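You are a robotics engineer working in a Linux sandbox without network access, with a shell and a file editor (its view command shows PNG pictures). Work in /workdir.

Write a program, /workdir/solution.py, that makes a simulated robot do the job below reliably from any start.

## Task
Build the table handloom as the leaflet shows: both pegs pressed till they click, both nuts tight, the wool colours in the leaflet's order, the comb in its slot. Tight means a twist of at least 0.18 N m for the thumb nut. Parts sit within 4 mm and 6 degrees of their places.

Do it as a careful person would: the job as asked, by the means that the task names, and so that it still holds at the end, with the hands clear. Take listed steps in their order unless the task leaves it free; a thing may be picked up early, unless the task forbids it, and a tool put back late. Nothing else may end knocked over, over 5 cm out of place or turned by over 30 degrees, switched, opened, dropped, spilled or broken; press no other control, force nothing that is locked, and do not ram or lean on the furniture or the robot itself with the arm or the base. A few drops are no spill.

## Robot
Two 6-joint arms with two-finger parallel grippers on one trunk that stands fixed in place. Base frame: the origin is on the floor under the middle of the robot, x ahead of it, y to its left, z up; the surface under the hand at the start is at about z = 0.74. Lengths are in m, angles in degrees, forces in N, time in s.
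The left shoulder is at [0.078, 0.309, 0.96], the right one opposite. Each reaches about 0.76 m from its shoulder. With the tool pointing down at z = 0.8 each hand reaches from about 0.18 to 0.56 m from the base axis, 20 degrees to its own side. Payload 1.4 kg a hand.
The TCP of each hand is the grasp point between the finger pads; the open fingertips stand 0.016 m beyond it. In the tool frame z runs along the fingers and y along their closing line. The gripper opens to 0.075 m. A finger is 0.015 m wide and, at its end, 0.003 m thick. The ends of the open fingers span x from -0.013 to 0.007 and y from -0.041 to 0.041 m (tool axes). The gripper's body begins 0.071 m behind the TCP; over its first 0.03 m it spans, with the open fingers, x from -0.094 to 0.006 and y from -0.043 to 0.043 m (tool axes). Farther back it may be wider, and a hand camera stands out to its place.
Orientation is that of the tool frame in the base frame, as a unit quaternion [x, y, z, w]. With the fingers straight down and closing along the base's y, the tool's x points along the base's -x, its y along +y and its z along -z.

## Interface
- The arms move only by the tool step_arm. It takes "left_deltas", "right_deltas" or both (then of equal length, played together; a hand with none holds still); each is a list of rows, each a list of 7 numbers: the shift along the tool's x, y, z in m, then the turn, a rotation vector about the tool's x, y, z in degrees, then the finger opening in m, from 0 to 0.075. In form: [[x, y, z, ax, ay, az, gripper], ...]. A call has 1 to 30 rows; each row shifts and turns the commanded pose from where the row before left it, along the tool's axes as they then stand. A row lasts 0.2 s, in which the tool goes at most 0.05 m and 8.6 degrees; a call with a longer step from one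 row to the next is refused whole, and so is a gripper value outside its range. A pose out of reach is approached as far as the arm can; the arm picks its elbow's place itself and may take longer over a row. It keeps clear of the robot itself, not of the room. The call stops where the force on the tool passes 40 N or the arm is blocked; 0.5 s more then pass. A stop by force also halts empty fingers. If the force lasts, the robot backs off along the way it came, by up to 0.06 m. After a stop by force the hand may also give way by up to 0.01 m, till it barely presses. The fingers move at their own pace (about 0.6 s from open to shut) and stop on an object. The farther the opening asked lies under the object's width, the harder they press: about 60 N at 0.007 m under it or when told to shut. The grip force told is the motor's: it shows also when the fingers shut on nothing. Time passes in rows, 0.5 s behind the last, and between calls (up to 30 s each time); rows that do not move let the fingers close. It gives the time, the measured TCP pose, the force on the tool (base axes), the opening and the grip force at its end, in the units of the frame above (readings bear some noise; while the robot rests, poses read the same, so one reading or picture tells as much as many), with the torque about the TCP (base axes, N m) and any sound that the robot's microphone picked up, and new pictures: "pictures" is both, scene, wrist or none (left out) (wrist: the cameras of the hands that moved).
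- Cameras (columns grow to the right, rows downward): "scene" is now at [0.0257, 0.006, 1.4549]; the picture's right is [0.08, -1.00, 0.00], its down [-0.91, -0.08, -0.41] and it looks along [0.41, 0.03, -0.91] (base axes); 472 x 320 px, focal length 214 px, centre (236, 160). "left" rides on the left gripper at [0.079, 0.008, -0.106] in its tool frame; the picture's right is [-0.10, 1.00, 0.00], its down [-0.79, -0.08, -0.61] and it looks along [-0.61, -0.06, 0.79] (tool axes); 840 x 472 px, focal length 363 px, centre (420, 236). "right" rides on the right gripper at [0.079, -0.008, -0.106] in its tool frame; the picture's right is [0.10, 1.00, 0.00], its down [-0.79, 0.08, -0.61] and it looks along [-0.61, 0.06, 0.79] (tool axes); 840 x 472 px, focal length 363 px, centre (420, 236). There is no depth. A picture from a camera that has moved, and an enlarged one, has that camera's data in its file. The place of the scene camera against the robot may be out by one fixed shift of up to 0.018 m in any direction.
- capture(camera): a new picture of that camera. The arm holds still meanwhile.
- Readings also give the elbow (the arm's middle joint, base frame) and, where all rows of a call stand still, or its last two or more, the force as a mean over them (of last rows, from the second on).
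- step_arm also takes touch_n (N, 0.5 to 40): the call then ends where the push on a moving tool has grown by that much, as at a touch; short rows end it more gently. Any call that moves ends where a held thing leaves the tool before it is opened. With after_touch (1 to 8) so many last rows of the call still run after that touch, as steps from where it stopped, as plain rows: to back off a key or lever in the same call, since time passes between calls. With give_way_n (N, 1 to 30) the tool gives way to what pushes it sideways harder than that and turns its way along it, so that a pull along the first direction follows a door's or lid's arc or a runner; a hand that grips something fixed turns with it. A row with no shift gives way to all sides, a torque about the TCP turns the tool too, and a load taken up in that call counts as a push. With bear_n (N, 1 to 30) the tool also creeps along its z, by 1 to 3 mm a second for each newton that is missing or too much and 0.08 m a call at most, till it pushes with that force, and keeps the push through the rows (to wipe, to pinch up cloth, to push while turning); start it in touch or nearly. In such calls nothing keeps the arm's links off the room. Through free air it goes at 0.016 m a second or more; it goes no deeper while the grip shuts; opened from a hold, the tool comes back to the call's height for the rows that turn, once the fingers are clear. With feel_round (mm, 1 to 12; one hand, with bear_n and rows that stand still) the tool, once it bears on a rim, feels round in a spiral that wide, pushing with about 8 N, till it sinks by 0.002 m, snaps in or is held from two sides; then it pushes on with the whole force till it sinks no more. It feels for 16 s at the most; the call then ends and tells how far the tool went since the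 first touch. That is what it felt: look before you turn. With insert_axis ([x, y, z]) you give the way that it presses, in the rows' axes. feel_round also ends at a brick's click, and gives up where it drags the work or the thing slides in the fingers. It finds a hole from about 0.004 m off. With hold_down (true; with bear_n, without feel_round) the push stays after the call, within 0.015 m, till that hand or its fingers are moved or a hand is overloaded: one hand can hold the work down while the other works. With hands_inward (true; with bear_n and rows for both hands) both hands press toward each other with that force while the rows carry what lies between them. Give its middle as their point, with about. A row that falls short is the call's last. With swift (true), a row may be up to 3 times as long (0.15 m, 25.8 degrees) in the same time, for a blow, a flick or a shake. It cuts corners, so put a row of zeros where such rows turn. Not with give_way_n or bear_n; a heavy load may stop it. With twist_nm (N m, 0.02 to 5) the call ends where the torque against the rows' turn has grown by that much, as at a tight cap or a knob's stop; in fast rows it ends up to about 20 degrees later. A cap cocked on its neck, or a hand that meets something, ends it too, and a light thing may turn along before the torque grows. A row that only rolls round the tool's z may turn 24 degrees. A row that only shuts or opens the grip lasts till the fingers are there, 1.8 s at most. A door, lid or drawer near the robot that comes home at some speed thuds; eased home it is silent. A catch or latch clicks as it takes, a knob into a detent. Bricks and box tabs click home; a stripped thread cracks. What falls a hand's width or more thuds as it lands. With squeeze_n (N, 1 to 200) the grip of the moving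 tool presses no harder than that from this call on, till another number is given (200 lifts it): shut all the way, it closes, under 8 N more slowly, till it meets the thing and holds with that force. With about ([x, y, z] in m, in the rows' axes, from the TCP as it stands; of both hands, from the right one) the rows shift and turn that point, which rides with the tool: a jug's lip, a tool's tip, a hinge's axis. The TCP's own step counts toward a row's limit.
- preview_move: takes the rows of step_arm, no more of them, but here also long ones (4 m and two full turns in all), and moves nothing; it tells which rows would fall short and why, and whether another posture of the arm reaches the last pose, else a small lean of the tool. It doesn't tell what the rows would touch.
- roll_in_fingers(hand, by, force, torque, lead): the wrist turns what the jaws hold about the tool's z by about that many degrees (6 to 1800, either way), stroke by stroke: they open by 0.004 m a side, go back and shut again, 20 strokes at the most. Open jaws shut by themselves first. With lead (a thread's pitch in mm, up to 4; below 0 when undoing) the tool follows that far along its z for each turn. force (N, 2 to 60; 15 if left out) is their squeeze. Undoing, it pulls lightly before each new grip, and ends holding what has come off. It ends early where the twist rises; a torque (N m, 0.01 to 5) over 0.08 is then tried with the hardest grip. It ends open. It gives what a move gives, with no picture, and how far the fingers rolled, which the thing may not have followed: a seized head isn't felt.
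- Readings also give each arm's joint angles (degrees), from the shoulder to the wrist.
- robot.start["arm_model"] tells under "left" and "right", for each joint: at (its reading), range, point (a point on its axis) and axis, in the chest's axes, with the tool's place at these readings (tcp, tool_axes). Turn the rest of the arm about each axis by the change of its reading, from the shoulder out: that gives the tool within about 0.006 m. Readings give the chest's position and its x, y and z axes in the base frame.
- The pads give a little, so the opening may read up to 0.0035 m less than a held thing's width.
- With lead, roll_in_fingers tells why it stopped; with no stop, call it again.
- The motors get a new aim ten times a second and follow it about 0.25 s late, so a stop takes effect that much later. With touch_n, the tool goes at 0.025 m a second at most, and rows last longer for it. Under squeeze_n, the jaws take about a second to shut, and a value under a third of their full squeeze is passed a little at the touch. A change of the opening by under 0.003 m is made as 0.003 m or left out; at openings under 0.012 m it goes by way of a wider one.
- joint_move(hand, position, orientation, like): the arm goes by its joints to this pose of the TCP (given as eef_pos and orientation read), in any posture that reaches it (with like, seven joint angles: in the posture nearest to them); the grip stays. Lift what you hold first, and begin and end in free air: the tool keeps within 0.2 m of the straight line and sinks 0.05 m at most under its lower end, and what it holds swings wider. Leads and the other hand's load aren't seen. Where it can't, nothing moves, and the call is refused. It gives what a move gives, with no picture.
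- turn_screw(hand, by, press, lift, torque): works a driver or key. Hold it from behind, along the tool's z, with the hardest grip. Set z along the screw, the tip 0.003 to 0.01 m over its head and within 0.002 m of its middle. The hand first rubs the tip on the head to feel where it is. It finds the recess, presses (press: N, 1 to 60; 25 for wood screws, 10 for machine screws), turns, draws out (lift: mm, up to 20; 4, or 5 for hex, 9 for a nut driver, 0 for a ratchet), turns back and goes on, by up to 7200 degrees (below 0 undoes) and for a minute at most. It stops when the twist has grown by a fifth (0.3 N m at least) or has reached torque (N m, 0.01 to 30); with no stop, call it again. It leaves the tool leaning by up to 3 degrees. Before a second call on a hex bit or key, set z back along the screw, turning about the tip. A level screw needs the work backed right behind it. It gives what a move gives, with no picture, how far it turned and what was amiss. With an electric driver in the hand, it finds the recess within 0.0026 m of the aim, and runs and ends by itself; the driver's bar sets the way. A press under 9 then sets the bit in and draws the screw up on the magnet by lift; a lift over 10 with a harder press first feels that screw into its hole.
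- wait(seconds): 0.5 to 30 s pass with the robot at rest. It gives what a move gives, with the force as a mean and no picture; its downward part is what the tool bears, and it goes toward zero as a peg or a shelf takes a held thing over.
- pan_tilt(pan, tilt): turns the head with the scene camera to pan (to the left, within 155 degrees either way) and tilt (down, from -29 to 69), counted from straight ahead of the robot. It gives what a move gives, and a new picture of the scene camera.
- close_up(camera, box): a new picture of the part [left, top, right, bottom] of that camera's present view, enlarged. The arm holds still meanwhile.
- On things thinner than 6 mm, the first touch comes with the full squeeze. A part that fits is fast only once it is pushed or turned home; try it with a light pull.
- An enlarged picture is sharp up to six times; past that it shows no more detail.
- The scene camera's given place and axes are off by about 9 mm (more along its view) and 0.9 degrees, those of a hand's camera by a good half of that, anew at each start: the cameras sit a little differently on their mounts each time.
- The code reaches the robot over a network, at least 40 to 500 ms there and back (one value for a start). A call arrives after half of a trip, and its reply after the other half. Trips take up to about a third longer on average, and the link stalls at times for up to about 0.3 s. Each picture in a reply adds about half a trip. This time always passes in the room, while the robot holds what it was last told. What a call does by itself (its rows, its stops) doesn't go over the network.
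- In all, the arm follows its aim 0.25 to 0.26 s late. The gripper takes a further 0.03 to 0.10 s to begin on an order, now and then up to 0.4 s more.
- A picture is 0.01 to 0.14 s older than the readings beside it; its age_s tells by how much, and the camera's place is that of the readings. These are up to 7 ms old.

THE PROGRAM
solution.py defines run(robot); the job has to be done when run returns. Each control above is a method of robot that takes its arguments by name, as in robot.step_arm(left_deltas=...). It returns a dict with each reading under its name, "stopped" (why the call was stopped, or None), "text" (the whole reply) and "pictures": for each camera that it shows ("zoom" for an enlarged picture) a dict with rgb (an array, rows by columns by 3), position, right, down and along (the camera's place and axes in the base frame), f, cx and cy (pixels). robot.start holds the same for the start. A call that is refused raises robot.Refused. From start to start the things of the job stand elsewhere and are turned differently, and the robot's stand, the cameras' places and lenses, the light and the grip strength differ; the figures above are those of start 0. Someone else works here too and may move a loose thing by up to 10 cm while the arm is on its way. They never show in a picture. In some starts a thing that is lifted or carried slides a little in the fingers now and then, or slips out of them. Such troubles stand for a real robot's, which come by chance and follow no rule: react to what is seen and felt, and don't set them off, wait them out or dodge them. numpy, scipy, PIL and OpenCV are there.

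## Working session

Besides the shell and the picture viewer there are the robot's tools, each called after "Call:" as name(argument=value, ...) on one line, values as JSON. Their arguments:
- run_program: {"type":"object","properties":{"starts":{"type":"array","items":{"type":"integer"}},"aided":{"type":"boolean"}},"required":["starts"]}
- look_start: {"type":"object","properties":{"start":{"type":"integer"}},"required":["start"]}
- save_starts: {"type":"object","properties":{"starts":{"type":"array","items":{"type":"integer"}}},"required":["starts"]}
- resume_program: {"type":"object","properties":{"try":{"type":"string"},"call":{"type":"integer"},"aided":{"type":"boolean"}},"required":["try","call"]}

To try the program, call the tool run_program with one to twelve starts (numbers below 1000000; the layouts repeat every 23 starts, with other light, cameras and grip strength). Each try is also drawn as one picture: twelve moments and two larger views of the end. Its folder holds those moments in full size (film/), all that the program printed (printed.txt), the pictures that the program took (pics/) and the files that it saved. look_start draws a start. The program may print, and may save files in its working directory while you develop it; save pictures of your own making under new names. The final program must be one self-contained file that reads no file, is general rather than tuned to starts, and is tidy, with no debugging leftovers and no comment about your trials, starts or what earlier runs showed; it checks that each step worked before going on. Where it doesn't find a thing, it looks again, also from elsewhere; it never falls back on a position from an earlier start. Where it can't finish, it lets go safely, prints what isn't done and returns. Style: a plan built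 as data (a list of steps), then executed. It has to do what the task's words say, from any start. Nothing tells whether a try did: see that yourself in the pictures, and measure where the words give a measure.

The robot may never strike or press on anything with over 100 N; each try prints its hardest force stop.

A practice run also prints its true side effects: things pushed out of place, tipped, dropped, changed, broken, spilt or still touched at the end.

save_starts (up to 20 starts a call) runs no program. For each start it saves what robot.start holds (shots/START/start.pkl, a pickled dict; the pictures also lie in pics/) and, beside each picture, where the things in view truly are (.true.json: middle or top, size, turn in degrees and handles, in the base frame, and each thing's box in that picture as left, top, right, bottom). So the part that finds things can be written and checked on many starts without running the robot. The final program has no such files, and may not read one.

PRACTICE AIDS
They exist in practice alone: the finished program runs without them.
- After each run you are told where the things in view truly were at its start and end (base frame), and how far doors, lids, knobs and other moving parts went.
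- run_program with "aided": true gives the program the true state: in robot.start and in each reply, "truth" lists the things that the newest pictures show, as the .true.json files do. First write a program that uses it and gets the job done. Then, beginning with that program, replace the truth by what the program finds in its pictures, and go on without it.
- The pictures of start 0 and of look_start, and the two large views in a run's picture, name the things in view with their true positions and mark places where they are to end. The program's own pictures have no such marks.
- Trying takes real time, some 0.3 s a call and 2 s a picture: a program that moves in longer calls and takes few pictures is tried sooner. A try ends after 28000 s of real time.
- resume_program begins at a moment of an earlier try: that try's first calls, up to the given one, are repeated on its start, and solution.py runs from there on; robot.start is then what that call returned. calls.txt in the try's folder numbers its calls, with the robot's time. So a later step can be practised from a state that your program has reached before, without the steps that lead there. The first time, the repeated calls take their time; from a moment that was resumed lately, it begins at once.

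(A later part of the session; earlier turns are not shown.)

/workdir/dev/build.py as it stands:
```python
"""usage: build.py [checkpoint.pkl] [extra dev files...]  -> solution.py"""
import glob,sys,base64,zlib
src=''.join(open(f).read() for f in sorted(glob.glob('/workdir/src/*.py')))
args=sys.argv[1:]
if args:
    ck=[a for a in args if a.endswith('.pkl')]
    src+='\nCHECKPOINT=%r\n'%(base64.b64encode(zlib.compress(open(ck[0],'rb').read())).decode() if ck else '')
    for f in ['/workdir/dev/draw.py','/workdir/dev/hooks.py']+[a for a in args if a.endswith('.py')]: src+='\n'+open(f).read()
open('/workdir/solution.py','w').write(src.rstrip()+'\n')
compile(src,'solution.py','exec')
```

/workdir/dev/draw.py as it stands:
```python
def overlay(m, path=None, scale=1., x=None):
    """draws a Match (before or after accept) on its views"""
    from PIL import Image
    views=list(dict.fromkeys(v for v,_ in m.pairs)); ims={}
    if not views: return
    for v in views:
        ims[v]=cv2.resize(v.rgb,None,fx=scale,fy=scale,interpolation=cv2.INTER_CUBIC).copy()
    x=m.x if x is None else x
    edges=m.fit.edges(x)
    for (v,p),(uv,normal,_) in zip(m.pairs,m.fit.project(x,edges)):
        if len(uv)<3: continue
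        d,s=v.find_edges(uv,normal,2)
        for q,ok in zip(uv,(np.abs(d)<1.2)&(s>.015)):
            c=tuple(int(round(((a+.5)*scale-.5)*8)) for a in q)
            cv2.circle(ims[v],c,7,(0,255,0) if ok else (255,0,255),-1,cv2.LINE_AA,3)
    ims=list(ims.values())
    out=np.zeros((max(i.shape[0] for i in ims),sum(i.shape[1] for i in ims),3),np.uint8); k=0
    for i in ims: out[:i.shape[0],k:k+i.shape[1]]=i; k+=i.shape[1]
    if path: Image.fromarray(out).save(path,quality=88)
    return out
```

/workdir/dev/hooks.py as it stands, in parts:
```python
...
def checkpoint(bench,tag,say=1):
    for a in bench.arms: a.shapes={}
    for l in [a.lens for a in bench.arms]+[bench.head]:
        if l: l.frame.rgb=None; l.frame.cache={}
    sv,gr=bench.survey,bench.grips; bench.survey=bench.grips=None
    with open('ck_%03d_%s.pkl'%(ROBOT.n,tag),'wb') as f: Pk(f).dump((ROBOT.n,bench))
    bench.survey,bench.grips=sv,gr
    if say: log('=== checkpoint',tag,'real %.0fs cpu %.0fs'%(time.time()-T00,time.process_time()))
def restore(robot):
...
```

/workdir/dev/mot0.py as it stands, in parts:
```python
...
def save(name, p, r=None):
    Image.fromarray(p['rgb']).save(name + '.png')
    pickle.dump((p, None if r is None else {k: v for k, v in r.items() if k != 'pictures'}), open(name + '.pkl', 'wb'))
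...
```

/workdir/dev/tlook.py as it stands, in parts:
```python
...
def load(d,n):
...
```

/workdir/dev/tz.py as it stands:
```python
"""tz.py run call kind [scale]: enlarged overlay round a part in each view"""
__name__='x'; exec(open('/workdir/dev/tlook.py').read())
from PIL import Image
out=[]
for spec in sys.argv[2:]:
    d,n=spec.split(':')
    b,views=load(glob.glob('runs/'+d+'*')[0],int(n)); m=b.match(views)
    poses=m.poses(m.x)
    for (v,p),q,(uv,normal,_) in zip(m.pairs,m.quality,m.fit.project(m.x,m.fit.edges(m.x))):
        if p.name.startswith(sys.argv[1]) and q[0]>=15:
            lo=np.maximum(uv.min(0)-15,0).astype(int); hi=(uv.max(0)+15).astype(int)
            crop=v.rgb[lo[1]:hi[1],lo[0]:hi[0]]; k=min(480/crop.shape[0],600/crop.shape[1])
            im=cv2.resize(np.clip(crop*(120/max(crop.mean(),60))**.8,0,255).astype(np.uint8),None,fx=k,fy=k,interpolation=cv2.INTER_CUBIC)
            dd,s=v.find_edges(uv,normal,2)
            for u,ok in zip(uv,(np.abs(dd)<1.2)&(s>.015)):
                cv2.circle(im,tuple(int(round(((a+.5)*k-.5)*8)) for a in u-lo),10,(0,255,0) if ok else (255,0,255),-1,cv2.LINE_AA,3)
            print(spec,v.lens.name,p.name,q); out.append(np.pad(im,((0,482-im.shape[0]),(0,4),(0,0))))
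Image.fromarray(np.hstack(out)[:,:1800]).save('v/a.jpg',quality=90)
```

Call:
run_program(starts=[0,1,2,3], aided=true)

```text
start 0: the program ran to its end; ended at 247 s after 114 calls; force stops 0; side effects: loom post1 is still touched; picture: runs/026_start0/film.png
truly, at the start (base frame, m): loom base middle [0.548, 0.055, 0.767], turned -99.0 degrees; warp beam middle [0.501, -0.165, 0.757], turned -1.0 degrees; red heddle rod middle [0.501, -0.212, 0.754], turned -1.0 degrees; warp beam middle [0.5, -0.258, 0.757], turned -1.0 degrees; loom upright middle [0.547, 0.465, 0.754], turned -93.0 degrees; loom upright middle [0.537, 0.377, 0.754], turned -93.0 degrees; bobbin rail middle [0.489, 0.286, 0.766], turned -7.0 degrees; red wool bobbin middle [0.604, -0.314, 0.764], turned -91.0 degrees; blue wool bobbin middle [0.444, -0.311, 0.764], turned -91.0 degrees; cream wool bobbin middle [0.523, -0.373, 0.764], turned -91.0 degrees; green wool bobbin middle [0.603, -0.374, 0.764], turned -91.0 degrees; yellow wool bobbin middle [0.443, -0.372, 0.764], turned -91.0 degrees; black wool bobbin middle [0.524, -0.312, 0.764], turned -91.0 degrees; small beating comb middle [0.371, 0.392, 0.755], turned 173.0 degrees; warping peg middle [0.364, -0.31, 0.77], turned -91.0 degrees; thumb nut middle [0.369, 0.496, 0.755], turned -97.0 degrees
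truly, at the end (base frame, m): loom base middle [0.368, 0.023, 0.767], turned -91.0 degrees; warp beam middle [0.501, -0.165, 0.757], turned -1.0 degrees; red heddle rod middle [0.501, -0.212, 0.754], turned -1.0 degrees; warp beam middle [0.5, -0.258, 0.757], turned -1.0 degrees; loom upright middle [0.547, 0.465, 0.754], turned -93.0 degrees; loom upright middle [0.391, 0.131, 0.89], turned -92.0 degrees; bobbin rail middle [0.511, 0.307, 0.766], turned -7.0 degrees; yellow wool bobbin middle [0.443, -0.372, 0.764], turned -91.0 degrees; small beating comb middle [0.371, 0.392, 0.755], turned 173.0 degrees; warping peg middle [0.364, -0.31, 0.77], turned -91.0 degrees; thumb nut middle [0.369, 0.496, 0.755], turned -97.0 degrees; warping peg middle [0.363, -0.37, 0.77], turned -91.0 degrees; left loom tray middle [0.481, 0.388, 0.747], turned -97.0 degrees
^^^^^^^^
  File "solution.py", line 2240, in checkpoint
    with open('ck_%03d_%s.pkl'%(ROBOT.n,tag),'wb') as f: Pk(f).dump((ROBOT.n,bench))
                                                         ~~~~~~~~~~^^^^^^^^^^^^^^^^^
AttributeError: Can't get local object 'Fitter.placing.<locals>.<lambda>'

calls 114 real 158 troubles ['60 the rail is not where it was']

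start 1: the program ran to its end; ended at 209 s after 96 calls; force stops 0; side effects: loom post1 is still touched; picture: runs/026_start1/film.png
truly, at the start (base frame, m): loom base middle [0.526, 0.107, 0.767], turned -63.0 degrees; warp beam middle [0.465, -0.117, 0.757], turned -1.0 degrees; red heddle rod middle [0.464, -0.163, 0.754], turned -1.0 degrees; warp beam middle [0.463, -0.21, 0.757], turned -1.0 degrees; loom upright middle [0.551, 0.519, 0.754], turned -86.0 degrees; loom upright middle [0.55, 0.431, 0.754], turned -86.0 degrees; bobbin rail middle [0.513, 0.335, 0.766], turned -1.0 degrees; red wool bobbin middle [0.566, -0.266, 0.764], turned -91.0 degrees; blue wool bobbin middle [0.406, -0.263, 0.764], turned -91.0 degrees; cream wool bobbin middle [0.485, -0.325, 0.764], turned -91.0 degrees; green wool bobbin middle [0.565, -0.327, 0.764], turned -91.0 degrees; yellow wool bobbin middle [0.405, -0.323, 0.764], turned -91.0 degrees; black wool bobbin middle [0.486, -0.264, 0.764], turned -91.0 degrees; small beating comb middle [0.384, 0.427, 0.755], turned 179.0 degrees; warping peg middle [0.326, -0.261, 0.77], turned -91.0 degrees; thumb nut middle [0.37, 0.53, 0.755], turned -91.0 degrees
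truly, at the end (base frame, m): loom base middle [0.376, 0.072, 0.767], turned -91.0 degrees; warp beam middle [0.465, -0.117, 0.757], turned -1.0 degrees; red heddle rod middle [0.464, -0.163, 0.754], turned -1.0 degrees; warp beam middle [0.463, -0.21, 0.757], turned -1.0 degrees; loom upright middle [0.551, 0.519, 0.754], turned -86.0 degrees; loom upright middle [0.401, 0.18, 0.888], turned -91.0 degrees; bobbin rail middle [0.513, 0.335, 0.766], turned -1.0 degrees; blue wool bobbin middle [0.406, -0.263, 0.764], turned -91.0 degrees; yellow wool bobbin middle [0.405, -0.323, 0.764], turned -91.0 degrees; small beating comb middle [0.384, 0.427, 0.755], turned 179.0 degrees; warping peg middle [0.326, -0.261, 0.77], turned -91.0 degrees; thumb nut middle [0.37, 0.53, 0.755], turned -91.0 degrees; warping peg middle [0.325, -0.321, 0.77], turned -91.0 degrees; thumb nut middle [0.42, 0.529, 0.755], turned -91.0 degrees; left loom tray middle [0.494, 0.436, 0.747], turned -91.0 degrees; right loom tray middle [0.452, -0.226, 0.747], turned -91.0 degrees
^^^^^^^^
  File "solution.py", line 2240, in checkpoint
    with open('ck_%03d_%s.pkl'%(ROBOT.n,tag),'wb') as f: Pk(f).dump((ROBOT.n,bench))
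                                                         ~~~~~~~~~~^^^^^^^^^^^^^^^^^
AttributeError: Can't get local object 'Fitter.placing.<locals>.<lambda>'

calls 96 real 142 troubles []

start 2: the program ran to its end; ended at 189 s after 94 calls; force stops 0; side effects: loom post1 is still touched; picture: runs/026_start2/film.png
truly, at the start (base frame, m): loom base middle [0.584, -0.017, 0.767], turned -89.0 degrees; warp beam middle [0.476, -0.26, 0.757], turned 5.0 degrees; red heddle rod middle [0.48, -0.306, 0.754], turned 5.0 degrees; warp beam middle [0.483, -0.353, 0.757], turned 5.0 degrees; loom upright middle [0.534, 0.392, 0.754], turned -83.0 degrees; loom upright middle [0.538, 0.303, 0.754], turned -83.0 degrees; bobbin rail middle [0.506, 0.206, 0.766], turned 2.0 degrees; red wool bobbin middle [0.593, -0.398, 0.764], turned -85.0 degrees; blue wool bobbin middle [0.433, -0.411, 0.764], turned -85.0 degrees; cream wool bobbin middle [0.518, -0.465, 0.764], turned -85.0 degrees; green wool bobbin middle [0.598, -0.458, 0.764], turned -85.0 degrees; yellow wool bobbin middle [0.438, -0.471, 0.764], turned -85.0 degrees; black wool bobbin middle [0.513, -0.404, 0.764], turned -85.0 degrees; small beating comb middle [0.373, 0.29, 0.755], turned -178.0 degrees; warping peg middle [0.353, -0.418, 0.77], turned -85.0 degrees; thumb nut middle [0.353, 0.393, 0.755], turned -88.0 degrees
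truly, at the end (base frame, m): loom base middle [0.379, -0.002, 0.767], turned -90.0 degrees; warp beam middle [0.476, -0.26, 0.757], turned 5.0 degrees; red heddle rod middle [0.48, -0.306, 0.754], turned 5.0 degrees; warp beam middle [0.483, -0.353, 0.757], turned 5.0 degrees; loom upright middle [0.534, 0.392, 0.754], turned -83.0 degrees; loom upright middle [0.401, 0.106, 0.891], turned -89.0 degrees; bobbin rail middle [0.506, 0.206, 0.766], turned 2.0 degrees; blue wool bobbin middle [0.433, -0.411, 0.764], turned -85.0 degrees; cream wool bobbin middle [0.518, -0.465, 0.764], turned -85.0 degrees; yellow wool bobbin middle [0.438, -0.471, 0.764], turned -85.0 degrees; black wool bobbin middle [0.513, -0.404, 0.764], turned -85.0 degrees; small beating comb middle [0.373, 0.29, 0.755], turned -178.0 degrees; warping peg middle [0.353, -0.418, 0.77], turned -85.0 degrees; thumb nut middle [0.353, 0.393, 0.755], turned -88.0 degrees; warping peg middle [0.359, -0.478, 0.77], turned -85.0 degrees; thumb nut middle [0.403, 0.395, 0.755], turned -88.0 degrees
^^^^^^^^
  File "solution.py", line 2240, in checkpoint
    with open('ck_%03d_%s.pkl'%(ROBOT.n,tag),'wb') as f: Pk(f).dump((ROBOT.n,bench))
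                                                         ~~~~~~~~~~^^^^^^^^^^^^^^^^^
AttributeError: Can't get local object 'Fitter.placing.<locals>.<lambda>'

calls 94 real 131 troubles []

start 3: the program ran to its end; ended at 203 s after 92 calls; force stops 0; side effects: loom post1 is still touched; picture: runs/026_start3/film.png
truly, at the start (base frame, m): loom base middle [0.61, 0.033, 0.767], turned -93.0 degrees; warp beam middle [0.507, -0.206, 0.757], turned 2.0 degrees; red heddle rod middle [0.509, -0.252, 0.754], turned 2.0 degrees; warp beam middle [0.511, -0.299, 0.757], turned 2.0 degrees; loom upright middle [0.576, 0.426, 0.754], turned -88.0 degrees; loom upright middle [0.574, 0.338, 0.754], turned -88.0 degrees; bobbin rail middle [0.535, 0.243, 0.766], turned -2.0 degrees; red wool bobbin middle [0.618, -0.348, 0.764], turned -88.0 degrees; blue wool bobbin middle [0.458, -0.355, 0.764], turned -88.0 degrees; cream wool bobbin middle [0.54, -0.412, 0.764], turned -88.0 degrees; green wool bobbin middle [0.62, -0.408, 0.764], turned -88.0 degrees; yellow wool bobbin middle [0.46, -0.415, 0.764], turned -88.0 degrees; black wool bobbin middle [0.538, -0.351, 0.764], turned -88.0 degrees; small beating comb middle [0.407, 0.337, 0.755], turned 178.0 degrees; warping peg middle [0.378, -0.358, 0.77], turned -88.0 degrees; thumb nut middle [0.396, 0.44, 0.755], turned -92.0 degrees
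truly, at the end (base frame, m): loom base middle [0.398, -0.007, 0.767], turned -91.0 degrees; warp beam middle [0.507, -0.206, 0.757], turned 2.0 degrees; red heddle rod middle [0.509, -0.252, 0.754], turned 2.0 degrees; loom upright middle [0.576, 0.426, 0.754], turned -88.0 degrees; loom upright middle [0.422, 0.099, 0.885], turned -91.0 degrees; bobbin rail middle [0.535, 0.243, 0.766], turned -2.0 degrees; small beating comb middle [0.407, 0.337, 0.755], turned 178.0 degrees; left loom tray middle [0.518, 0.344, 0.747], turned -92.0 degrees
^^^^^^^^
  File "solution.py", line 2240, in checkpoint
    with open('ck_%03d_%s.pkl'%(ROBOT.n,tag),'wb') as f: Pk(f).dump((ROBOT.n,bench))
                                                         ~~~~~~~~~~^^^^^^^^^^^^^^^^^
AttributeError: Can't get local object 'Fitter.placing.<locals>.<lambda>'

calls 92 real 142 troubles []
```

```bash
cd /workdir && python - <<'EOF'
s=open('dev/hooks.py').read()
s=s.replace("    sv,gr=bench.survey,bench.grips; bench.survey=bench.grips=None\n","    sv,gr,job=bench.survey,bench.grips,bench.job; bench.survey=bench.grips=bench.job=None\n")
s=s.replace("    bench.survey,bench.grips=sv,gr\n","    bench.survey,bench.grips,bench.job=sv,gr,job\n")
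open('dev/hooks.py','w').write(s)
EOF
python dev/build.py dev/full.py; ./lg 026_start0 50 114 | head -60; du -sh runs/026_start0; df -h /workdir
```

```text
[55] look 055 ['left', 'right'] OK | l:base=330/0.92 r:base=335/0.96
[55] === checkpoint s03 real 92s cpu 27s
[55] ##### STEP 3 ('stand_upright', 1)
[60] look 060 ['left', 'scene'] OK | l:rail=279/0.27 l:upright=277/0.98 s:rail=433/0.39 s:upright=318/0.95
[60] !!! TROUBLE Missing('the rail is not where it was') reach:1517 <- take:1537 <- pick:1548 <- fetch:1678 <- placing:1813
[72] recovered; unknown: []
[77] look 077 ['left', 'scene'] OK | l:upright=271/0.98 s:upright=321/0.93
[79] look 079 ['left'] OK | l:upright=269/1.00
[83]    pinch left upright tilt 10 width 56.3 of 57.0
[85] look 085 ['left'] OK | l:upright=254/0.98
[93] look 093 ['right', 'left', 'scene'] OK | r:upright=300/0.95 l:base=61/0.85 l:upright=252/0.94 s:base=16/1.00 s:upright=316/0.89
[96] look 096 ['right', 'left'] OK | r:upright=339/0.94 l:base=61/0.87 l:upright=252/0.93
[101]    pinch right upright tilt 82 width 56.3 of 57.0
[105] look 105 ['left', 'right'] OK | l:base=63/0.92 l:upright=247/0.97 r:upright=293/0.92
[114] Traceback (most recent call last):
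  File "solution.py", line 2322, in run
    try: b.carry_out(*step)
         ~~~~~~~~~~~^^^^^^^
  File "solution.py", line 2133, in carry_out
    return getattr(self, step)(*arguments)
           ~~~~~~~~~~~~~~~~~~~^^^^^^^^^^^^
  File "solution.py", line 1946, in stand_upright
    self.insert(part, goal, DECK - FOOT)
    ~~~~~~~~~~~^^^^^^^^^^^^^^^^^^^^^^^^^
  File "solution.py", line 1775, in insert
    self.align(part, goal, UP * (rim + .008), .0015, 1)
    ~~~~~~~~~~^^^^^^^^^^^^^^^^^^^^^^^^^^^^^^^^^^^^^^^^^
  File "solution.py", line 1751, in align
    e = self.offset(part, goal) - np.r_[way, 0, 0, 0]
        ~~~~~~~~~~~^^^^^^^^^^^^
  File "solution.py", line 2273, in offset
    e=_offset(self,part,goal); log('   offset',part.name,e*MM); return e
  File "solution.py", line 1740, in offset
    match = self.look(self.views(part), part)
  File "solution.py", line 2256, in look
    pickle.dump([dict(png=cv2.imencode('.png',v.rgb)[1],f=v.f,c=v.c,lens=v.lens.name) for v in views],open('v%s.pkl'%name,'wb')); checkpoint(self,'look',0)
                                                                                                                                  ~~~~~~~~~~^^^^^^^^^^^^^^^
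  File "solution.py", line 2240, in checkpoint
    with open('ck_%03d_%s.pkl'%(ROBOT.n,tag),'wb') as f: Pk(f).dump((ROBOT.n,bench))
                                                         ~~~~~~~~~~^^^^^^^^^^^^^^^^^
AttributeError: Can't get local object 'Fitter.placing.<locals>.<lambda>'

40M	runs/026_start0
Filesystem      Size  Used Avail Use% Mounted on
/dev/vda        252G  2.9G   79G   4% /
```

Call:
run_program(starts=[0,1], aided=true)

```text
start 0: the program ran to its end; ended at 2190 s after 1386 calls; force stops 0; side effects: none; picture: runs/027_start0/film.png
truly, at the start (base frame, m): loom base middle [0.548, 0.055, 0.767], turned -99.0 degrees; warp beam middle [0.501, -0.165, 0.757], turned -1.0 degrees; red heddle rod middle [0.501, -0.212, 0.754], turned -1.0 degrees; warp beam middle [0.5, -0.258, 0.757], turned -1.0 degrees; loom upright middle [0.547, 0.465, 0.754], turned -93.0 degrees; loom upright middle [0.537, 0.377, 0.754], turned -93.0 degrees; bobbin rail middle [0.489, 0.286, 0.766], turned -7.0 degrees; red wool bobbin middle [0.604, -0.314, 0.764], turned -91.0 degrees; blue wool bobbin middle [0.444, -0.311, 0.764], turned -91.0 degrees; cream wool bobbin middle [0.523, -0.373, 0.764], turned -91.0 degrees; green wool bobbin middle [0.603, -0.374, 0.764], turned -91.0 degrees; yellow wool bobbin middle [0.443, -0.372, 0.764], turned -91.0 degrees; black wool bobbin middle [0.524, -0.312, 0.764], turned -91.0 degrees; small beating comb middle [0.371, 0.392, 0.755], turned 173.0 degrees; warping peg middle [0.364, -0.31, 0.77], turned -91.0 degrees; thumb nut middle [0.369, 0.496, 0.755], turned -97.0 degrees
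truly, at the end (base frame, m): loom base middle [0.369, 0.024, 0.767], turned -91.0 degrees; warp beam middle [0.377, 0.022, 0.801], turned 89.0 degrees; red heddle rod middle [0.376, 0.023, 0.845], turned 89.0 degrees; warp beam middle [0.376, 0.024, 0.889], turned 89.0 degrees; loom upright middle [0.388, -0.087, 0.843], turned -91.0 degrees; loom upright middle [0.392, 0.133, 0.843], turned -92.0 degrees; bobbin rail middle [0.404, 0.022, 0.932], turned -91.0 degrees; red wool bobbin middle [0.405, 0.089, 0.944], turned -23.0 degrees; blue wool bobbin middle [0.404, 0.063, 0.944], turned 43.0 degrees; cream wool bobbin middle [0.404, 0.035, 0.944], turned 68.0 degrees; green wool bobbin middle [0.403, 0.009, 0.944], turned 21.0 degrees; yellow wool bobbin middle [0.403, -0.019, 0.944], turned 26.0 degrees; black wool bobbin middle [0.403, -0.045, 0.944], turned 65.0 degrees; small beating comb middle [0.306, 0.024, 0.79], turned -91.0 degrees; warping peg middle [0.31, 0.11, 0.8], turned -1.0 degrees; thumb nut middle [0.405, 0.133, 0.935], turned 175.0 degrees
calls 1386 real 1581 troubles ['942 the red bobbin is not where it was']

start 1: the program ran to its end; ended at 2272 s after 1424 calls; force stops 0; side effects: none; picture: runs/027_start1/film.png
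truly, at the start (base frame, m): loom base middle [0.526, 0.107, 0.767], turned -63.0 degrees; warp beam middle [0.465, -0.117, 0.757], turned -1.0 degrees; red heddle rod middle [0.464, -0.163, 0.754], turned -1.0 degrees; warp beam middle [0.463, -0.21, 0.757], turned -1.0 degrees; loom upright middle [0.551, 0.519, 0.754], turned -86.0 degrees; loom upright middle [0.55, 0.431, 0.754], turned -86.0 degrees; bobbin rail middle [0.513, 0.335, 0.766], turned -1.0 degrees; red wool bobbin middle [0.566, -0.266, 0.764], turned -91.0 degrees; blue wool bobbin middle [0.406, -0.263, 0.764], turned -91.0 degrees; cream wool bobbin middle [0.485, -0.325, 0.764], turned -91.0 degrees; green wool bobbin middle [0.565, -0.327, 0.764], turned -91.0 degrees; yellow wool bobbin middle [0.405, -0.323, 0.764], turned -91.0 degrees; black wool bobbin middle [0.486, -0.264, 0.764], turned -91.0 degrees; small beating comb middle [0.384, 0.427, 0.755], turned 179.0 degrees; warping peg middle [0.326, -0.261, 0.77], turned -91.0 degrees; thumb nut middle [0.37, 0.53, 0.755], turned -91.0 degrees
truly, at the end (base frame, m): loom base middle [0.377, 0.07, 0.767], turned -93.0 degrees; warp beam middle [0.385, 0.07, 0.801], turned 88.0 degrees; red heddle rod middle [0.385, 0.071, 0.845], turned 88.0 degrees; warp beam middle [0.385, 0.068, 0.889], turned 88.0 degrees; loom upright middle [0.393, -0.041, 0.843], turned -93.0 degrees; loom upright middle [0.403, 0.179, 0.843], turned -93.0 degrees; bobbin rail middle [0.412, 0.068, 0.932], turned -92.0 degrees; red wool bobbin middle [0.414, 0.136, 0.944], turned -160.0 degrees; blue wool bobbin middle [0.414, 0.108, 0.944], turned 10.0 degrees; cream wool bobbin middle [0.412, 0.082, 0.944], turned 47.0 degrees; green wool bobbin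 middle [0.412, 0.055, 0.944], turned 65.0 degrees; yellow wool bobbin middle [0.41, 0.028, 0.944], turned 39.0 degrees; black wool bobbin middle [0.409, 0.001, 0.944], turned 22.0 degrees; small beating comb middle [0.315, 0.072, 0.789], turned 87.0 degrees; warping peg middle [0.321, 0.158, 0.8], turned -94.0 degrees; thumb nut middle [0.407, -0.041, 0.935], turned 165.0 degrees
calls 1424 real 1615 troubles ['136 the upright is not where it was', '1377 no hand can bring the comb to its place']
```

View /workdir/runs/027_start0/film.png

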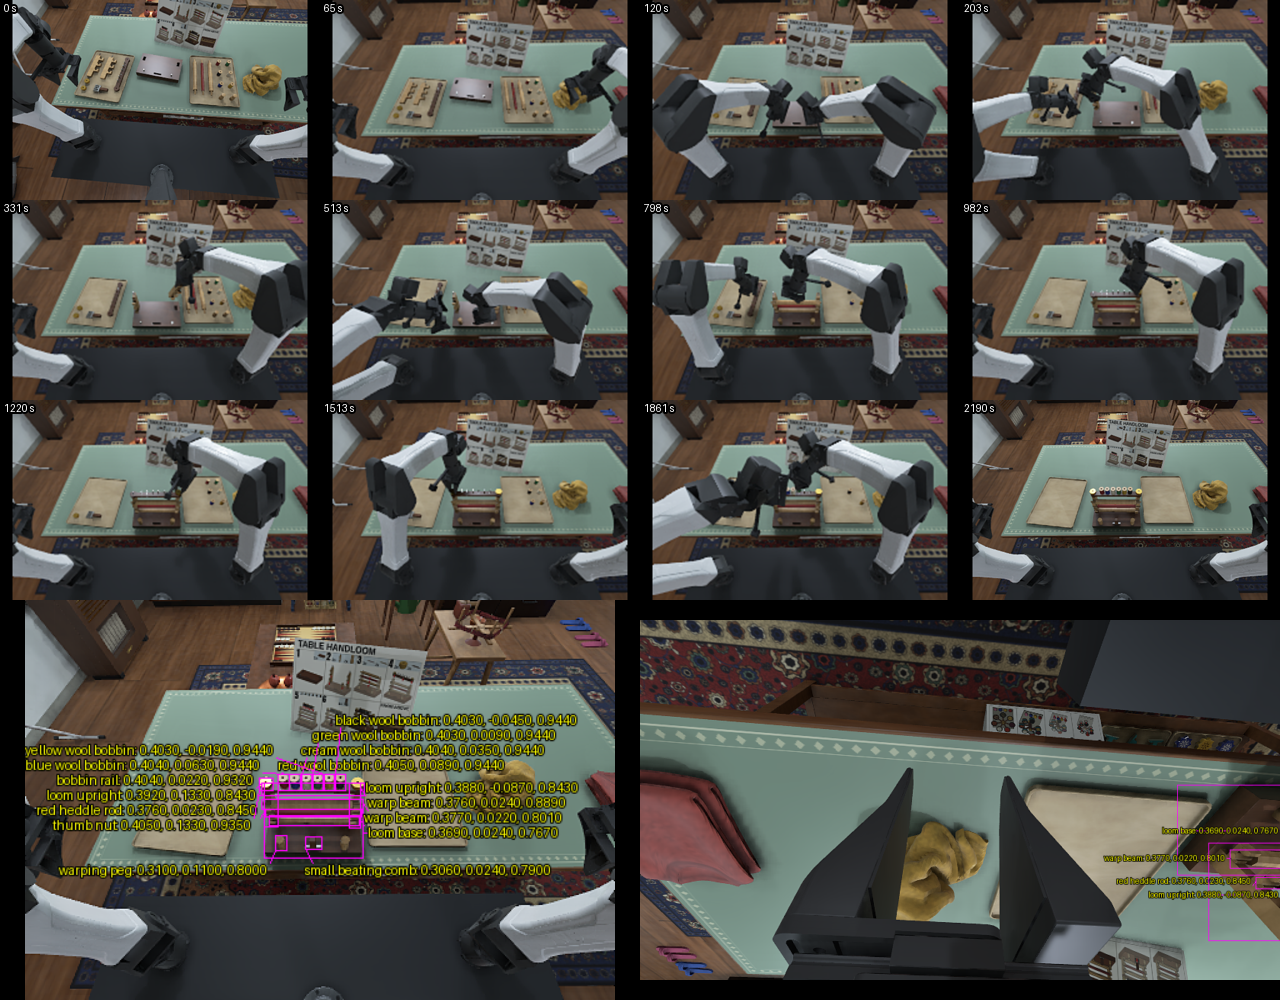

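```bash
cd /workdir; du -sh runs/027*; ls runs/027_start0 | grep -vE '^(o|v|ck_).*' ; for r in 027_start0 027_start1; do echo == $r; grep -E 'STEP|confirm|wring|TROUBLE|recover|route|heard|FAILED' runs/$r/log.txt | cut -c1-170; done
```

```text
594M	runs/027_start0
566M	runs/027_start1
calls.txt
film
film.png
log.txt
pics
printed.txt
solution.py
survey.jpg
== 027_start0
[0] ##### STEP 0 ('take_stock',)
[9] ##### STEP 1 ('know_hands',)
[19] ##### STEP 2 ('draw_base',)
[53] ##### STEP 3 ('stand_upright', 1)
[150]    confirm ('upright', 1) True [-0.   0.1 -0.5 -0.1  0.  -0.1]
[150] ##### STEP 4 ('stand_upright', -1)
[227]    confirm ('upright', -1) True [ 0.3 -0.1 -0.6 -0.1 -0.1  0. ]
[227] ##### STEP 5 ('press_peg', 1)
[295]   call 295 step_arm {} | heard: snap
[301]    confirm ('peg', 1) True [ 0.2  0.2  0.3 -0.2 -0.1  0. ]
[301] ##### STEP 6 ('press_peg', -1)
[357]   call 357 step_arm {} | heard: snap
[363]    confirm ('peg', -1) True [-0.2 -0.1  0.2  0.1  0.   0. ]
[363] ##### STEP 7 ('hang_rod', 'beam', 0)
[421]    confirm ('rod', 0) True [ 1.  -0.6  0.3  0.   8.1 -0. ]
[421] ##### STEP 8 ('hang_rod', 'heddle', 1)
[480]    confirm ('rod', 1) True [-0.4 -0.6 -0.3  0.6 31.4  0.3]
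[480] ##### STEP 9 ('hang_rod', 'beam', 2)
[529]    confirm ('rod', 2) True [-1.1  0.5  0.5  0.4 21.7 -0.1]
[529] ##### STEP 10 ('lay_rail',)
[585]    confirm ('rail', 0) True [-0.5  0.8  0.3  0.  -0.9  0. ]
[585] ##### STEP 11 ('set_nut', -1)
[640]    confirm ('nut', -1) True [ 0.  -0.1  0.3  0.1  0.   0.1]
[640] ##### STEP 12 ('tighten_nut', -1)
[769]    wring True -0.02 0.12 0.12 0.19 0.22 0.27 0.26 0.33 0.38 0.47 0.04
[771] ##### STEP 13 ('set_nut', 1)
[816]    confirm ('nut', 1) True [-0.1  0.1 -0.   0.1 -0.1 -0.1]
[816] ##### STEP 14 ('tighten_nut', 1)
[935]    wring True -0.01 0.15 0.19 0.20 0.28 0.40 0.38 0.09
[937] ##### STEP 15 ('set_bobbin', 'red', 0)
[942] look 942 ['right', 'scene'] FAILED | r:red=188/0.38
[942] !!! TROUBLE Missing('the red bobbin is not where it was') reach:1510 <- take:1537 <- pick:1548 <- fetch:1678 <- placing:1813
[954] recovered; unknown: []
[1015]    confirm ('bobbin', 0) True [ 0.1 -0.1 -0.2 -0.1  0.3  0. ]
[1015] ##### STEP 16 ('set_bobbin', 'blue', 1)
[1063]    confirm ('bobbin', 1) True [-0.3  0.1 -0.3  0.   0.1 -0. ]
[1063] ##### STEP 17 ('set_bobbin', 'cream', 2)
[1119]    confirm ('bobbin', 2) True [-0.3 -0.6 -0.2 -0.1  0.2 -0.1]
[1119] ##### STEP 18 ('set_bobbin', 'green', 3)
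[1167]    confirm ('bobbin', 3) True [-0.3  0.1 -0.3 -0.1  0.  -0.1]
[1167] ##### STEP 19 ('set_bobbin', 'yellow', 4)
[1237]    confirm ('bobbin', 4) True [ 0.1 -0.2 -0.1  0.1 -0.2 -0.2]
[1237] ##### STEP 20 ('set_bobbin', 'black', 5)
[1284]    confirm ('bobbin', 5) True [ 0.4  0.3 -0.1  0.1 -0.1 -0.1]
[1284] ##### STEP 21 ('slot_comb',)
[1381]    confirm ('comb', 0) True [ 0.7 -0.4  2.4  0.2  0.1  0.3]
[1381] ##### STEP 22 ('inspect',)
== 027_start1
[0] ##### STEP 0 ('take_stock',)
[9] ##### STEP 1 ('know_hands',)
[19] ##### STEP 2 ('draw_base',)
[54] ##### STEP 3 ('stand_upright', 1)
[132]    confirm ('upright', 1) True [ 0.4  0.1 -0.7  0.1  0.1  0. ]
[132] ##### STEP 4 ('stand_upright', -1)
[136] look 136 ['left', 'scene'] FAILED | l:upright=253/0.07 s:upright=316/0.05
[136] !!! TROUBLE Missing('the upright is not where it was') reach:1510 <- take:1537 <- pick:1548 <- fetch:1678 <- placing:1813
[147] recovered; unknown: []
[212]    confirm ('upright', -1) True [ 0.3  0.1 -0.6 -0.   0.   0.1]
[212] ##### STEP 5 ('press_peg', 1)
[283]   call 283 step_arm {} | heard: snap
[289]    confirm ('peg', 1) True [-0.2  0.1  0.2  0.2  0.2  0. ]
[289] ##### STEP 6 ('press_peg', -1)
[355]   call 355 step_arm {} | heard: snap
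[361]    confirm ('peg', -1) True [-0.3 -0.1  0.2  0.1  0.1  0. ]
[361] ##### STEP 7 ('hang_rod', 'beam', 0)
[377]    route right 3s 52
[412]    confirm ('rod', 0) True [-0.4  0.1  0.6 -0.2 -1.   0.3]
[412] ##### STEP 8 ('hang_rod', 'heddle', 1)
[463]    confirm ('rod', 1) True [ -0.6   2.    0.1  -0.6 -12.8   0.1]
[463] ##### STEP 9 ('hang_rod', 'beam', 2)
[526]    confirm ('rod', 2) True [ 0.1 -1.5  0.4  0.1  1.9  0.2]
[526] ##### STEP 10 ('lay_rail',)
[599]    confirm ('rail', 0) True [-0.2 -0.3  0.3 -0.2 -1.  -0.4]
[599] ##### STEP 11 ('set_nut', -1)
[661]    confirm ('nut', -1) True [ 0.  -0.1  0.   0.2 -0.1  0.1]
[661] ##### STEP 12 ('tighten_nut', -1)
[777]    wring True -0.03 0.15 0.15 0.23 0.30 0.34 0.39 0.07
[779] ##### STEP 13 ('set_nut', 1)
[827]    confirm ('nut', 1) True [ 0.   0.1  0.  -0.2  0.1  0.1]
[827] ##### STEP 14 ('tighten_nut', 1)
[949]    wring True 0.05 0.14 0.16 0.20 0.24 0.30 0.37 0.43 0.50 0.07
[951] ##### STEP 15 ('set_bobbin', 'red', 0)
[1026]    confirm ('bobbin', 0) True [-0.   0.1  0.   0.  -0.2 -0. ]
[1026] ##### STEP 16 ('set_bobbin', 'blue', 1)
[1088]    confirm ('bobbin', 1) True [ 0.2 -0.3 -0.1  0.  -0.  -0. ]
[1088] ##### STEP 17 ('set_bobbin', 'cream', 2)
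[1136]    confirm ('bobbin', 2) True [-0.5  0.1 -0.2 -0.  -0.1  0. ]
[1136] ##### STEP 18 ('set_bobbin', 'green', 3)
[1199]    confirm ('bobbin', 3) True [ 0.2  0.2 -0.2  0.1 -0.2 -0.2]
[1199] ##### STEP 19 ('set_bobbin', 'yellow', 4)
[1246]    confirm ('bobbin', 4) True [-0.2  0.7 -0.2  0.1  0.  -0.1]
[1246] ##### STEP 20 ('set_bobbin', 'black', 5)
[1299]    confirm ('bobbin', 5) True [ 0.2 -0.2 -0.2  0.2 -0.2 -0.1]
[1299] ##### STEP 21 ('slot_comb',)
[1377] !!! TROUBLE Trouble('no hand can bring the comb to its place') fetch:1687 <- placing:1813 <- __enter__:141 <- slot_comb:1989 <- carry_out:2133
[1382] recovered; unknown: []
[1419]    confirm ('comb', 0) True [-1.7 -0.1 -0.5  0.3  0.5 -0. ]
[1419] ##### STEP 22 ('inspect',)
```

```bash
cd /workdir && python - <<'EOF'
import json,glob
for f in sorted(glob.glob('shots/0/pics/*.true.json'))[:3]:
    d=json.load(open(f))
    for t in (d if isinstance(d,list) else d.get('things',d)):
        if isinstance(t,dict) and any(k in t['name'] for k in('comb','nut','base','peg','red wool')): print(f[-22:],{k:v for k,v in t.items() if k!='box'})
EOF
W=190 ./lg 027_start1 1299 1430 | head -90; ls -la --time-style=full-iso runs/026*/film.png
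```

```text
ics/000_left.true.json {'name': 'loom base', 'centre': [0.548, 0.055, 0.767], 'size': [0.264, 0.156, 0.054], 'yaw': -99.0, 'tilt': 0, 'foot_top_z': [0.74, 0.794]}
ics/000_left.true.json {'name': 'red wool bobbin', 'centre': [0.604, -0.314, 0.764], 'size': [0.023, 0.023, 0.036], 'yaw': -91.0, 'tilt': 0, 'foot_top_z': [0.746, 0.782]}
ics/000_left.true.json {'name': 'small beating comb', 'centre': [0.371, 0.392, 0.755], 'size': [0.044, 0.018, 0.085], 'yaw': 173.0, 'tilt': 90, 'foot_top_z': [0.746, 0.764]}
ics/000_left.true.json {'name': 'warping peg', 'centre': [0.364, -0.31, 0.77], 'size': [0.022, 0.022, 0.049], 'yaw': -91.0, 'tilt': 0, 'foot_top_z': [0.746, 0.795]}
ics/000_left.true.json {'name': 'thumb nut', 'centre': [0.369, 0.496, 0.755], 'size': [0.029, 0.029, 0.018], 'yaw': -97.0, 'tilt': 0, 'foot_top_z': [0.746, 0.764]}
cs/000_right.true.json {'name': 'loom base', 'centre': [0.548, 0.055, 0.767], 'size': [0.264, 0.156, 0.054], 'yaw': -99.0, 'tilt': 0, 'foot_top_z': [0.74, 0.794]}
cs/000_right.true.json {'name': 'red wool bobbin', 'centre': [0.604, -0.314, 0.764], 'size': [0.023, 0.023, 0.036], 'yaw': -91.0, 'tilt': 0, 'foot_top_z': [0.746, 0.782]}
cs/000_right.true.json {'name': 'small beating comb', 'centre': [0.371, 0.392, 0.755], 'size': [0.044, 0.018, 0.085], 'yaw': 173.0, 'tilt': 90, 'foot_top_z': [0.746, 0.764]}
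cs/000_right.true.json {'name': 'warping peg', 'centre': [0.364, -0.31, 0.77], 'size': [0.022, 0.022, 0.049], 'yaw': -91.0, 'tilt': 0, 'foot_top_z': [0.746, 0.795]}
cs/000_right.true.json {'name': 'thumb nut', 'centre': [0.369, 0.496, 0.755], 'size': [0.029, 0.029, 0.018], 'yaw': -97.0, 'tilt': 0, 'foot_top_z': [0.746, 0.764]}
cs/000_scene.true.json {'name': 'loom base', 'centre': [0.548, 0.055, 0.767], 'size': [0.264, 0.156, 0.054], 'yaw': -99.0, 'tilt': 0, 'foot_top_z': [0.74, 0.794]}
cs/000_scene.true.json {'name': 'red wool bobbin', 'centre': [0.604, -0.314, 0.764], 'size': [0.023, 0.023, 0.036], 'yaw': -91.0, 'tilt': 0, 'foot_top_z': [0.746, 0.782]}
cs/000_scene.true.json {'name': 'small beating comb', 'centre': [0.371, 0.392, 0.755], 'size': [0.044, 0.018, 0.085], 'yaw': 173.0, 'tilt': 90, 'foot_top_z': [0.746, 0.764]}
cs/000_scene.true.json {'name': 'warping peg', 'centre': [0.364, -0.31, 0.77], 'size': [0.022, 0.022, 0.049], 'yaw': -91.0, 'tilt': 0, 'foot_top_z': [0.746, 0.795]}
cs/000_scene.true.json {'name': 'thumb nut', 'centre': [0.369, 0.496, 0.755], 'size': [0.029, 0.029, 0.018], 'yaw': -97.0, 'tilt': 0, 'foot_top_z': [0.746, 0.764]}
[1299] look 1299 ['left', 'right', 'scene'] OK | l:black=189/0.95 r:base=38/0.92 r:black=154/0.95 r:nut=15/0.67 s:black=186/0.94
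[1299]    confirm ('bobbin', 5) True [ 0.2 -0.2 -0.2  0.2 -0.2 -0.1]
[1299] === checkpoint s21 real 1490s cpu 219s
[1299] ##### STEP 21 ('slot_comb',)
[1304] look 1304 ['left', 'scene'] OK | l:comb=202/0.70 s:comb=209/0.86
[1306] look 1306 ['left'] OK | l:comb=208/0.90
[1312]    pinch left comb tilt 31 width 17.4 of 18.0
[1314] look 1314 ['left'] OK | l:comb=68/0.81
[1317] look 1317 ['left'] OK | l:comb=67/0.96
[1325] look 1325 ['left', 'scene'] OK | l:comb=208/0.91 s:comb=98/0.82
[1328] look 1328 ['left'] OK | l:comb=211/0.93
[1333]    pinch left comb tilt 30 width 17.4 of 18.0
[1335] look 1335 ['left'] OK | l:comb=71/0.96
[1337] look 1337 ['left'] OK | l:comb=69/0.99
[1346] look 1346 ['left', 'scene'] OK | l:comb=207/0.86 s:comb=97/0.80
[1348] look 1348 ['left'] OK | l:comb=210/0.95
[1353]    pinch left comb tilt 30 width 17.4 of 18.0
[1355] look 1355 ['left'] OK | l:comb=72/0.93
[1364] look 1364 ['right', 'left', 'scene'] OK | r:base=152/0.97 r:comb=95/0.78 l:comb=73/0.89 s:comb=125/0.81
[1368] look 1368 ['right', 'left'] OK | r:base=150/0.99 r:comb=121/0.65 l:comb=69/0.86
[1373]    pinch right comb tilt 54 width 17.4 of 16.0
[1377] look 1377 ['left', 'right'] OK | l:comb=168/0.93 r:base=141/0.97 r:comb=129/0.73
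[1377] !!! TROUBLE Trouble('no hand can bring the comb to its place') fetch:1687 <- placing:1813 <- __enter__:141 <- slot_comb:1989 <- carry_out:2133
[1382] look 1382 ['right', 'scene'] OK | r:base=143/0.97 r:comb=129/0.78 s:comb=204/0.85
[1382] recovered; unknown: []
[1392] look 1392 ['left', 'right', 'scene'] OK | l:base=82/0.65 l:comb=187/0.81 r:base=33/0.61 r:comb=128/0.53 s:base=86/0.81 s:beam=23/0.70 s:comb=155/0.87
[1392]    offset comb [ -1.9 -11.2  41.6  -3.2  -0.    0. ]
[1396] look 1396 ['left', 'right', 'scene'] OK | l:base=72/0.58 l:comb=188/0.71 r:base=34/0.71 r:comb=128/0.64 s:base=85/0.76 s:beam=23/0.70 s:comb=156/0.89
[1396]    offset comb [-0.5  0.9 33.6  0.   0.1  0.1]
[1399] look 1399 ['left', 'right', 'scene'] OK | l:base=72/0.72 l:comb=195/0.71 r:base=34/0.85 r:comb=129/0.43 s:base=86/0.79 s:beam=23/0.65 s:comb=156/0.91
[1399]    offset comb [-0.5  0.8 34.3 -0.2  0.1  0.2]
[1404] look 1404 ['left', 'right', 'scene'] OK | l:base=51/0.92 l:comb=188/0.68 r:base=43/0.84 r:comb=128/0.70 s:base=84/0.80 s:beam=24/0.67 s:comb=155/0.88
[1404]    offset comb [-0.2  0.1 25.6  0.2  0.2  0. ]
[1408] look 1408 ['left', 'right', 'scene'] OK | l:base=51/0.96 l:comb=175/0.77 r:base=32/0.97 r:comb=118/0.64 s:base=84/0.79 s:comb=143/0.80
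[1408]    offset comb [-0.5  0.7 20.9  0.5  1.1  0.2]
[1413] look 1413 ['left', 'right', 'scene'] OK | l:base=49/0.98 l:comb=61/0.79 r:comb=28/0.68 r:peg=45/0.64 s:base=73/0.95 s:beam=28/0.68 s:comb=51/0.82
[1413]    offset comb [-0.9 -0.7 -3.4  0.4  0.6 -0.2]
[1419] look 1419 ['left', 'right', 'scene'] OK | l:base=51/0.98 l:upright=84/0.69 l:comb=122/0.57 r:base=29/1.00 r:comb=50/0.64 r:peg=41/0.68 s:base=66/0.98 s:comb=138/0.78
[1419]    confirm ('comb', 0) True [-1.7 -0.1 -0.5  0.3  0.5 -0. ]
[1419] === checkpoint s22 real 1607s cpu 244s
[1419] ##### STEP 22 ('inspect',)
[1424] === checkpoint s23 real 1615s cpu 245s
-rw-r--r-- 1 agent agent 1595768 1970-01-01 00:00:00.000000000 +0000 runs/026_start0/film.png
-rw-r--r-- 1 agent agent 1638527 1970-01-01 00:00:00.000000000 +0000 runs/026_start1/film.png
-rw-r--r-- 1 agent agent 1576602 1970-01-01 00:00:00.000000000 +0000 runs/026_start2/film.png
-rw-r--r-- 1 agent agent 1616614 1970-01-01 00:00:00.000000000 +0000 runs/026_start3/film.png
```

```bash
cd /workdir && python dev/tz.py comb 027_start1:1404 && cp v/a.jpg v/a1.jpg && python dev/tz.py comb 027_start1:1419 && cp v/a.jpg v/a2.jpg && python - <<'EOF'
from PIL import Image
import numpy as np
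a=[np.array(Image.open(f'/workdir/v/a{i}.jpg')) for i in (1,2)]
w=max(x.shape[1] for x in a)
Image.fromarray(np.vstack([np.pad(x,((0,0),(0,w-x.shape[1]),(0,0))) for x in a])).save('/workdir/v/a.jpg',quality=90)
EOF
```

```text
027_start1:1404 left comb (188, 0.6808510638297872)
027_start1:1404 right comb (128, 0.6953125)
027_start1:1404 scene comb (155, 0.8774193548387097)
027_start1:1419 left comb (122, 0.5737704918032787)
027_start1:1419 right comb (50, 0.64)
027_start1:1419 scene comb (138, 0.7753623188405797)
```

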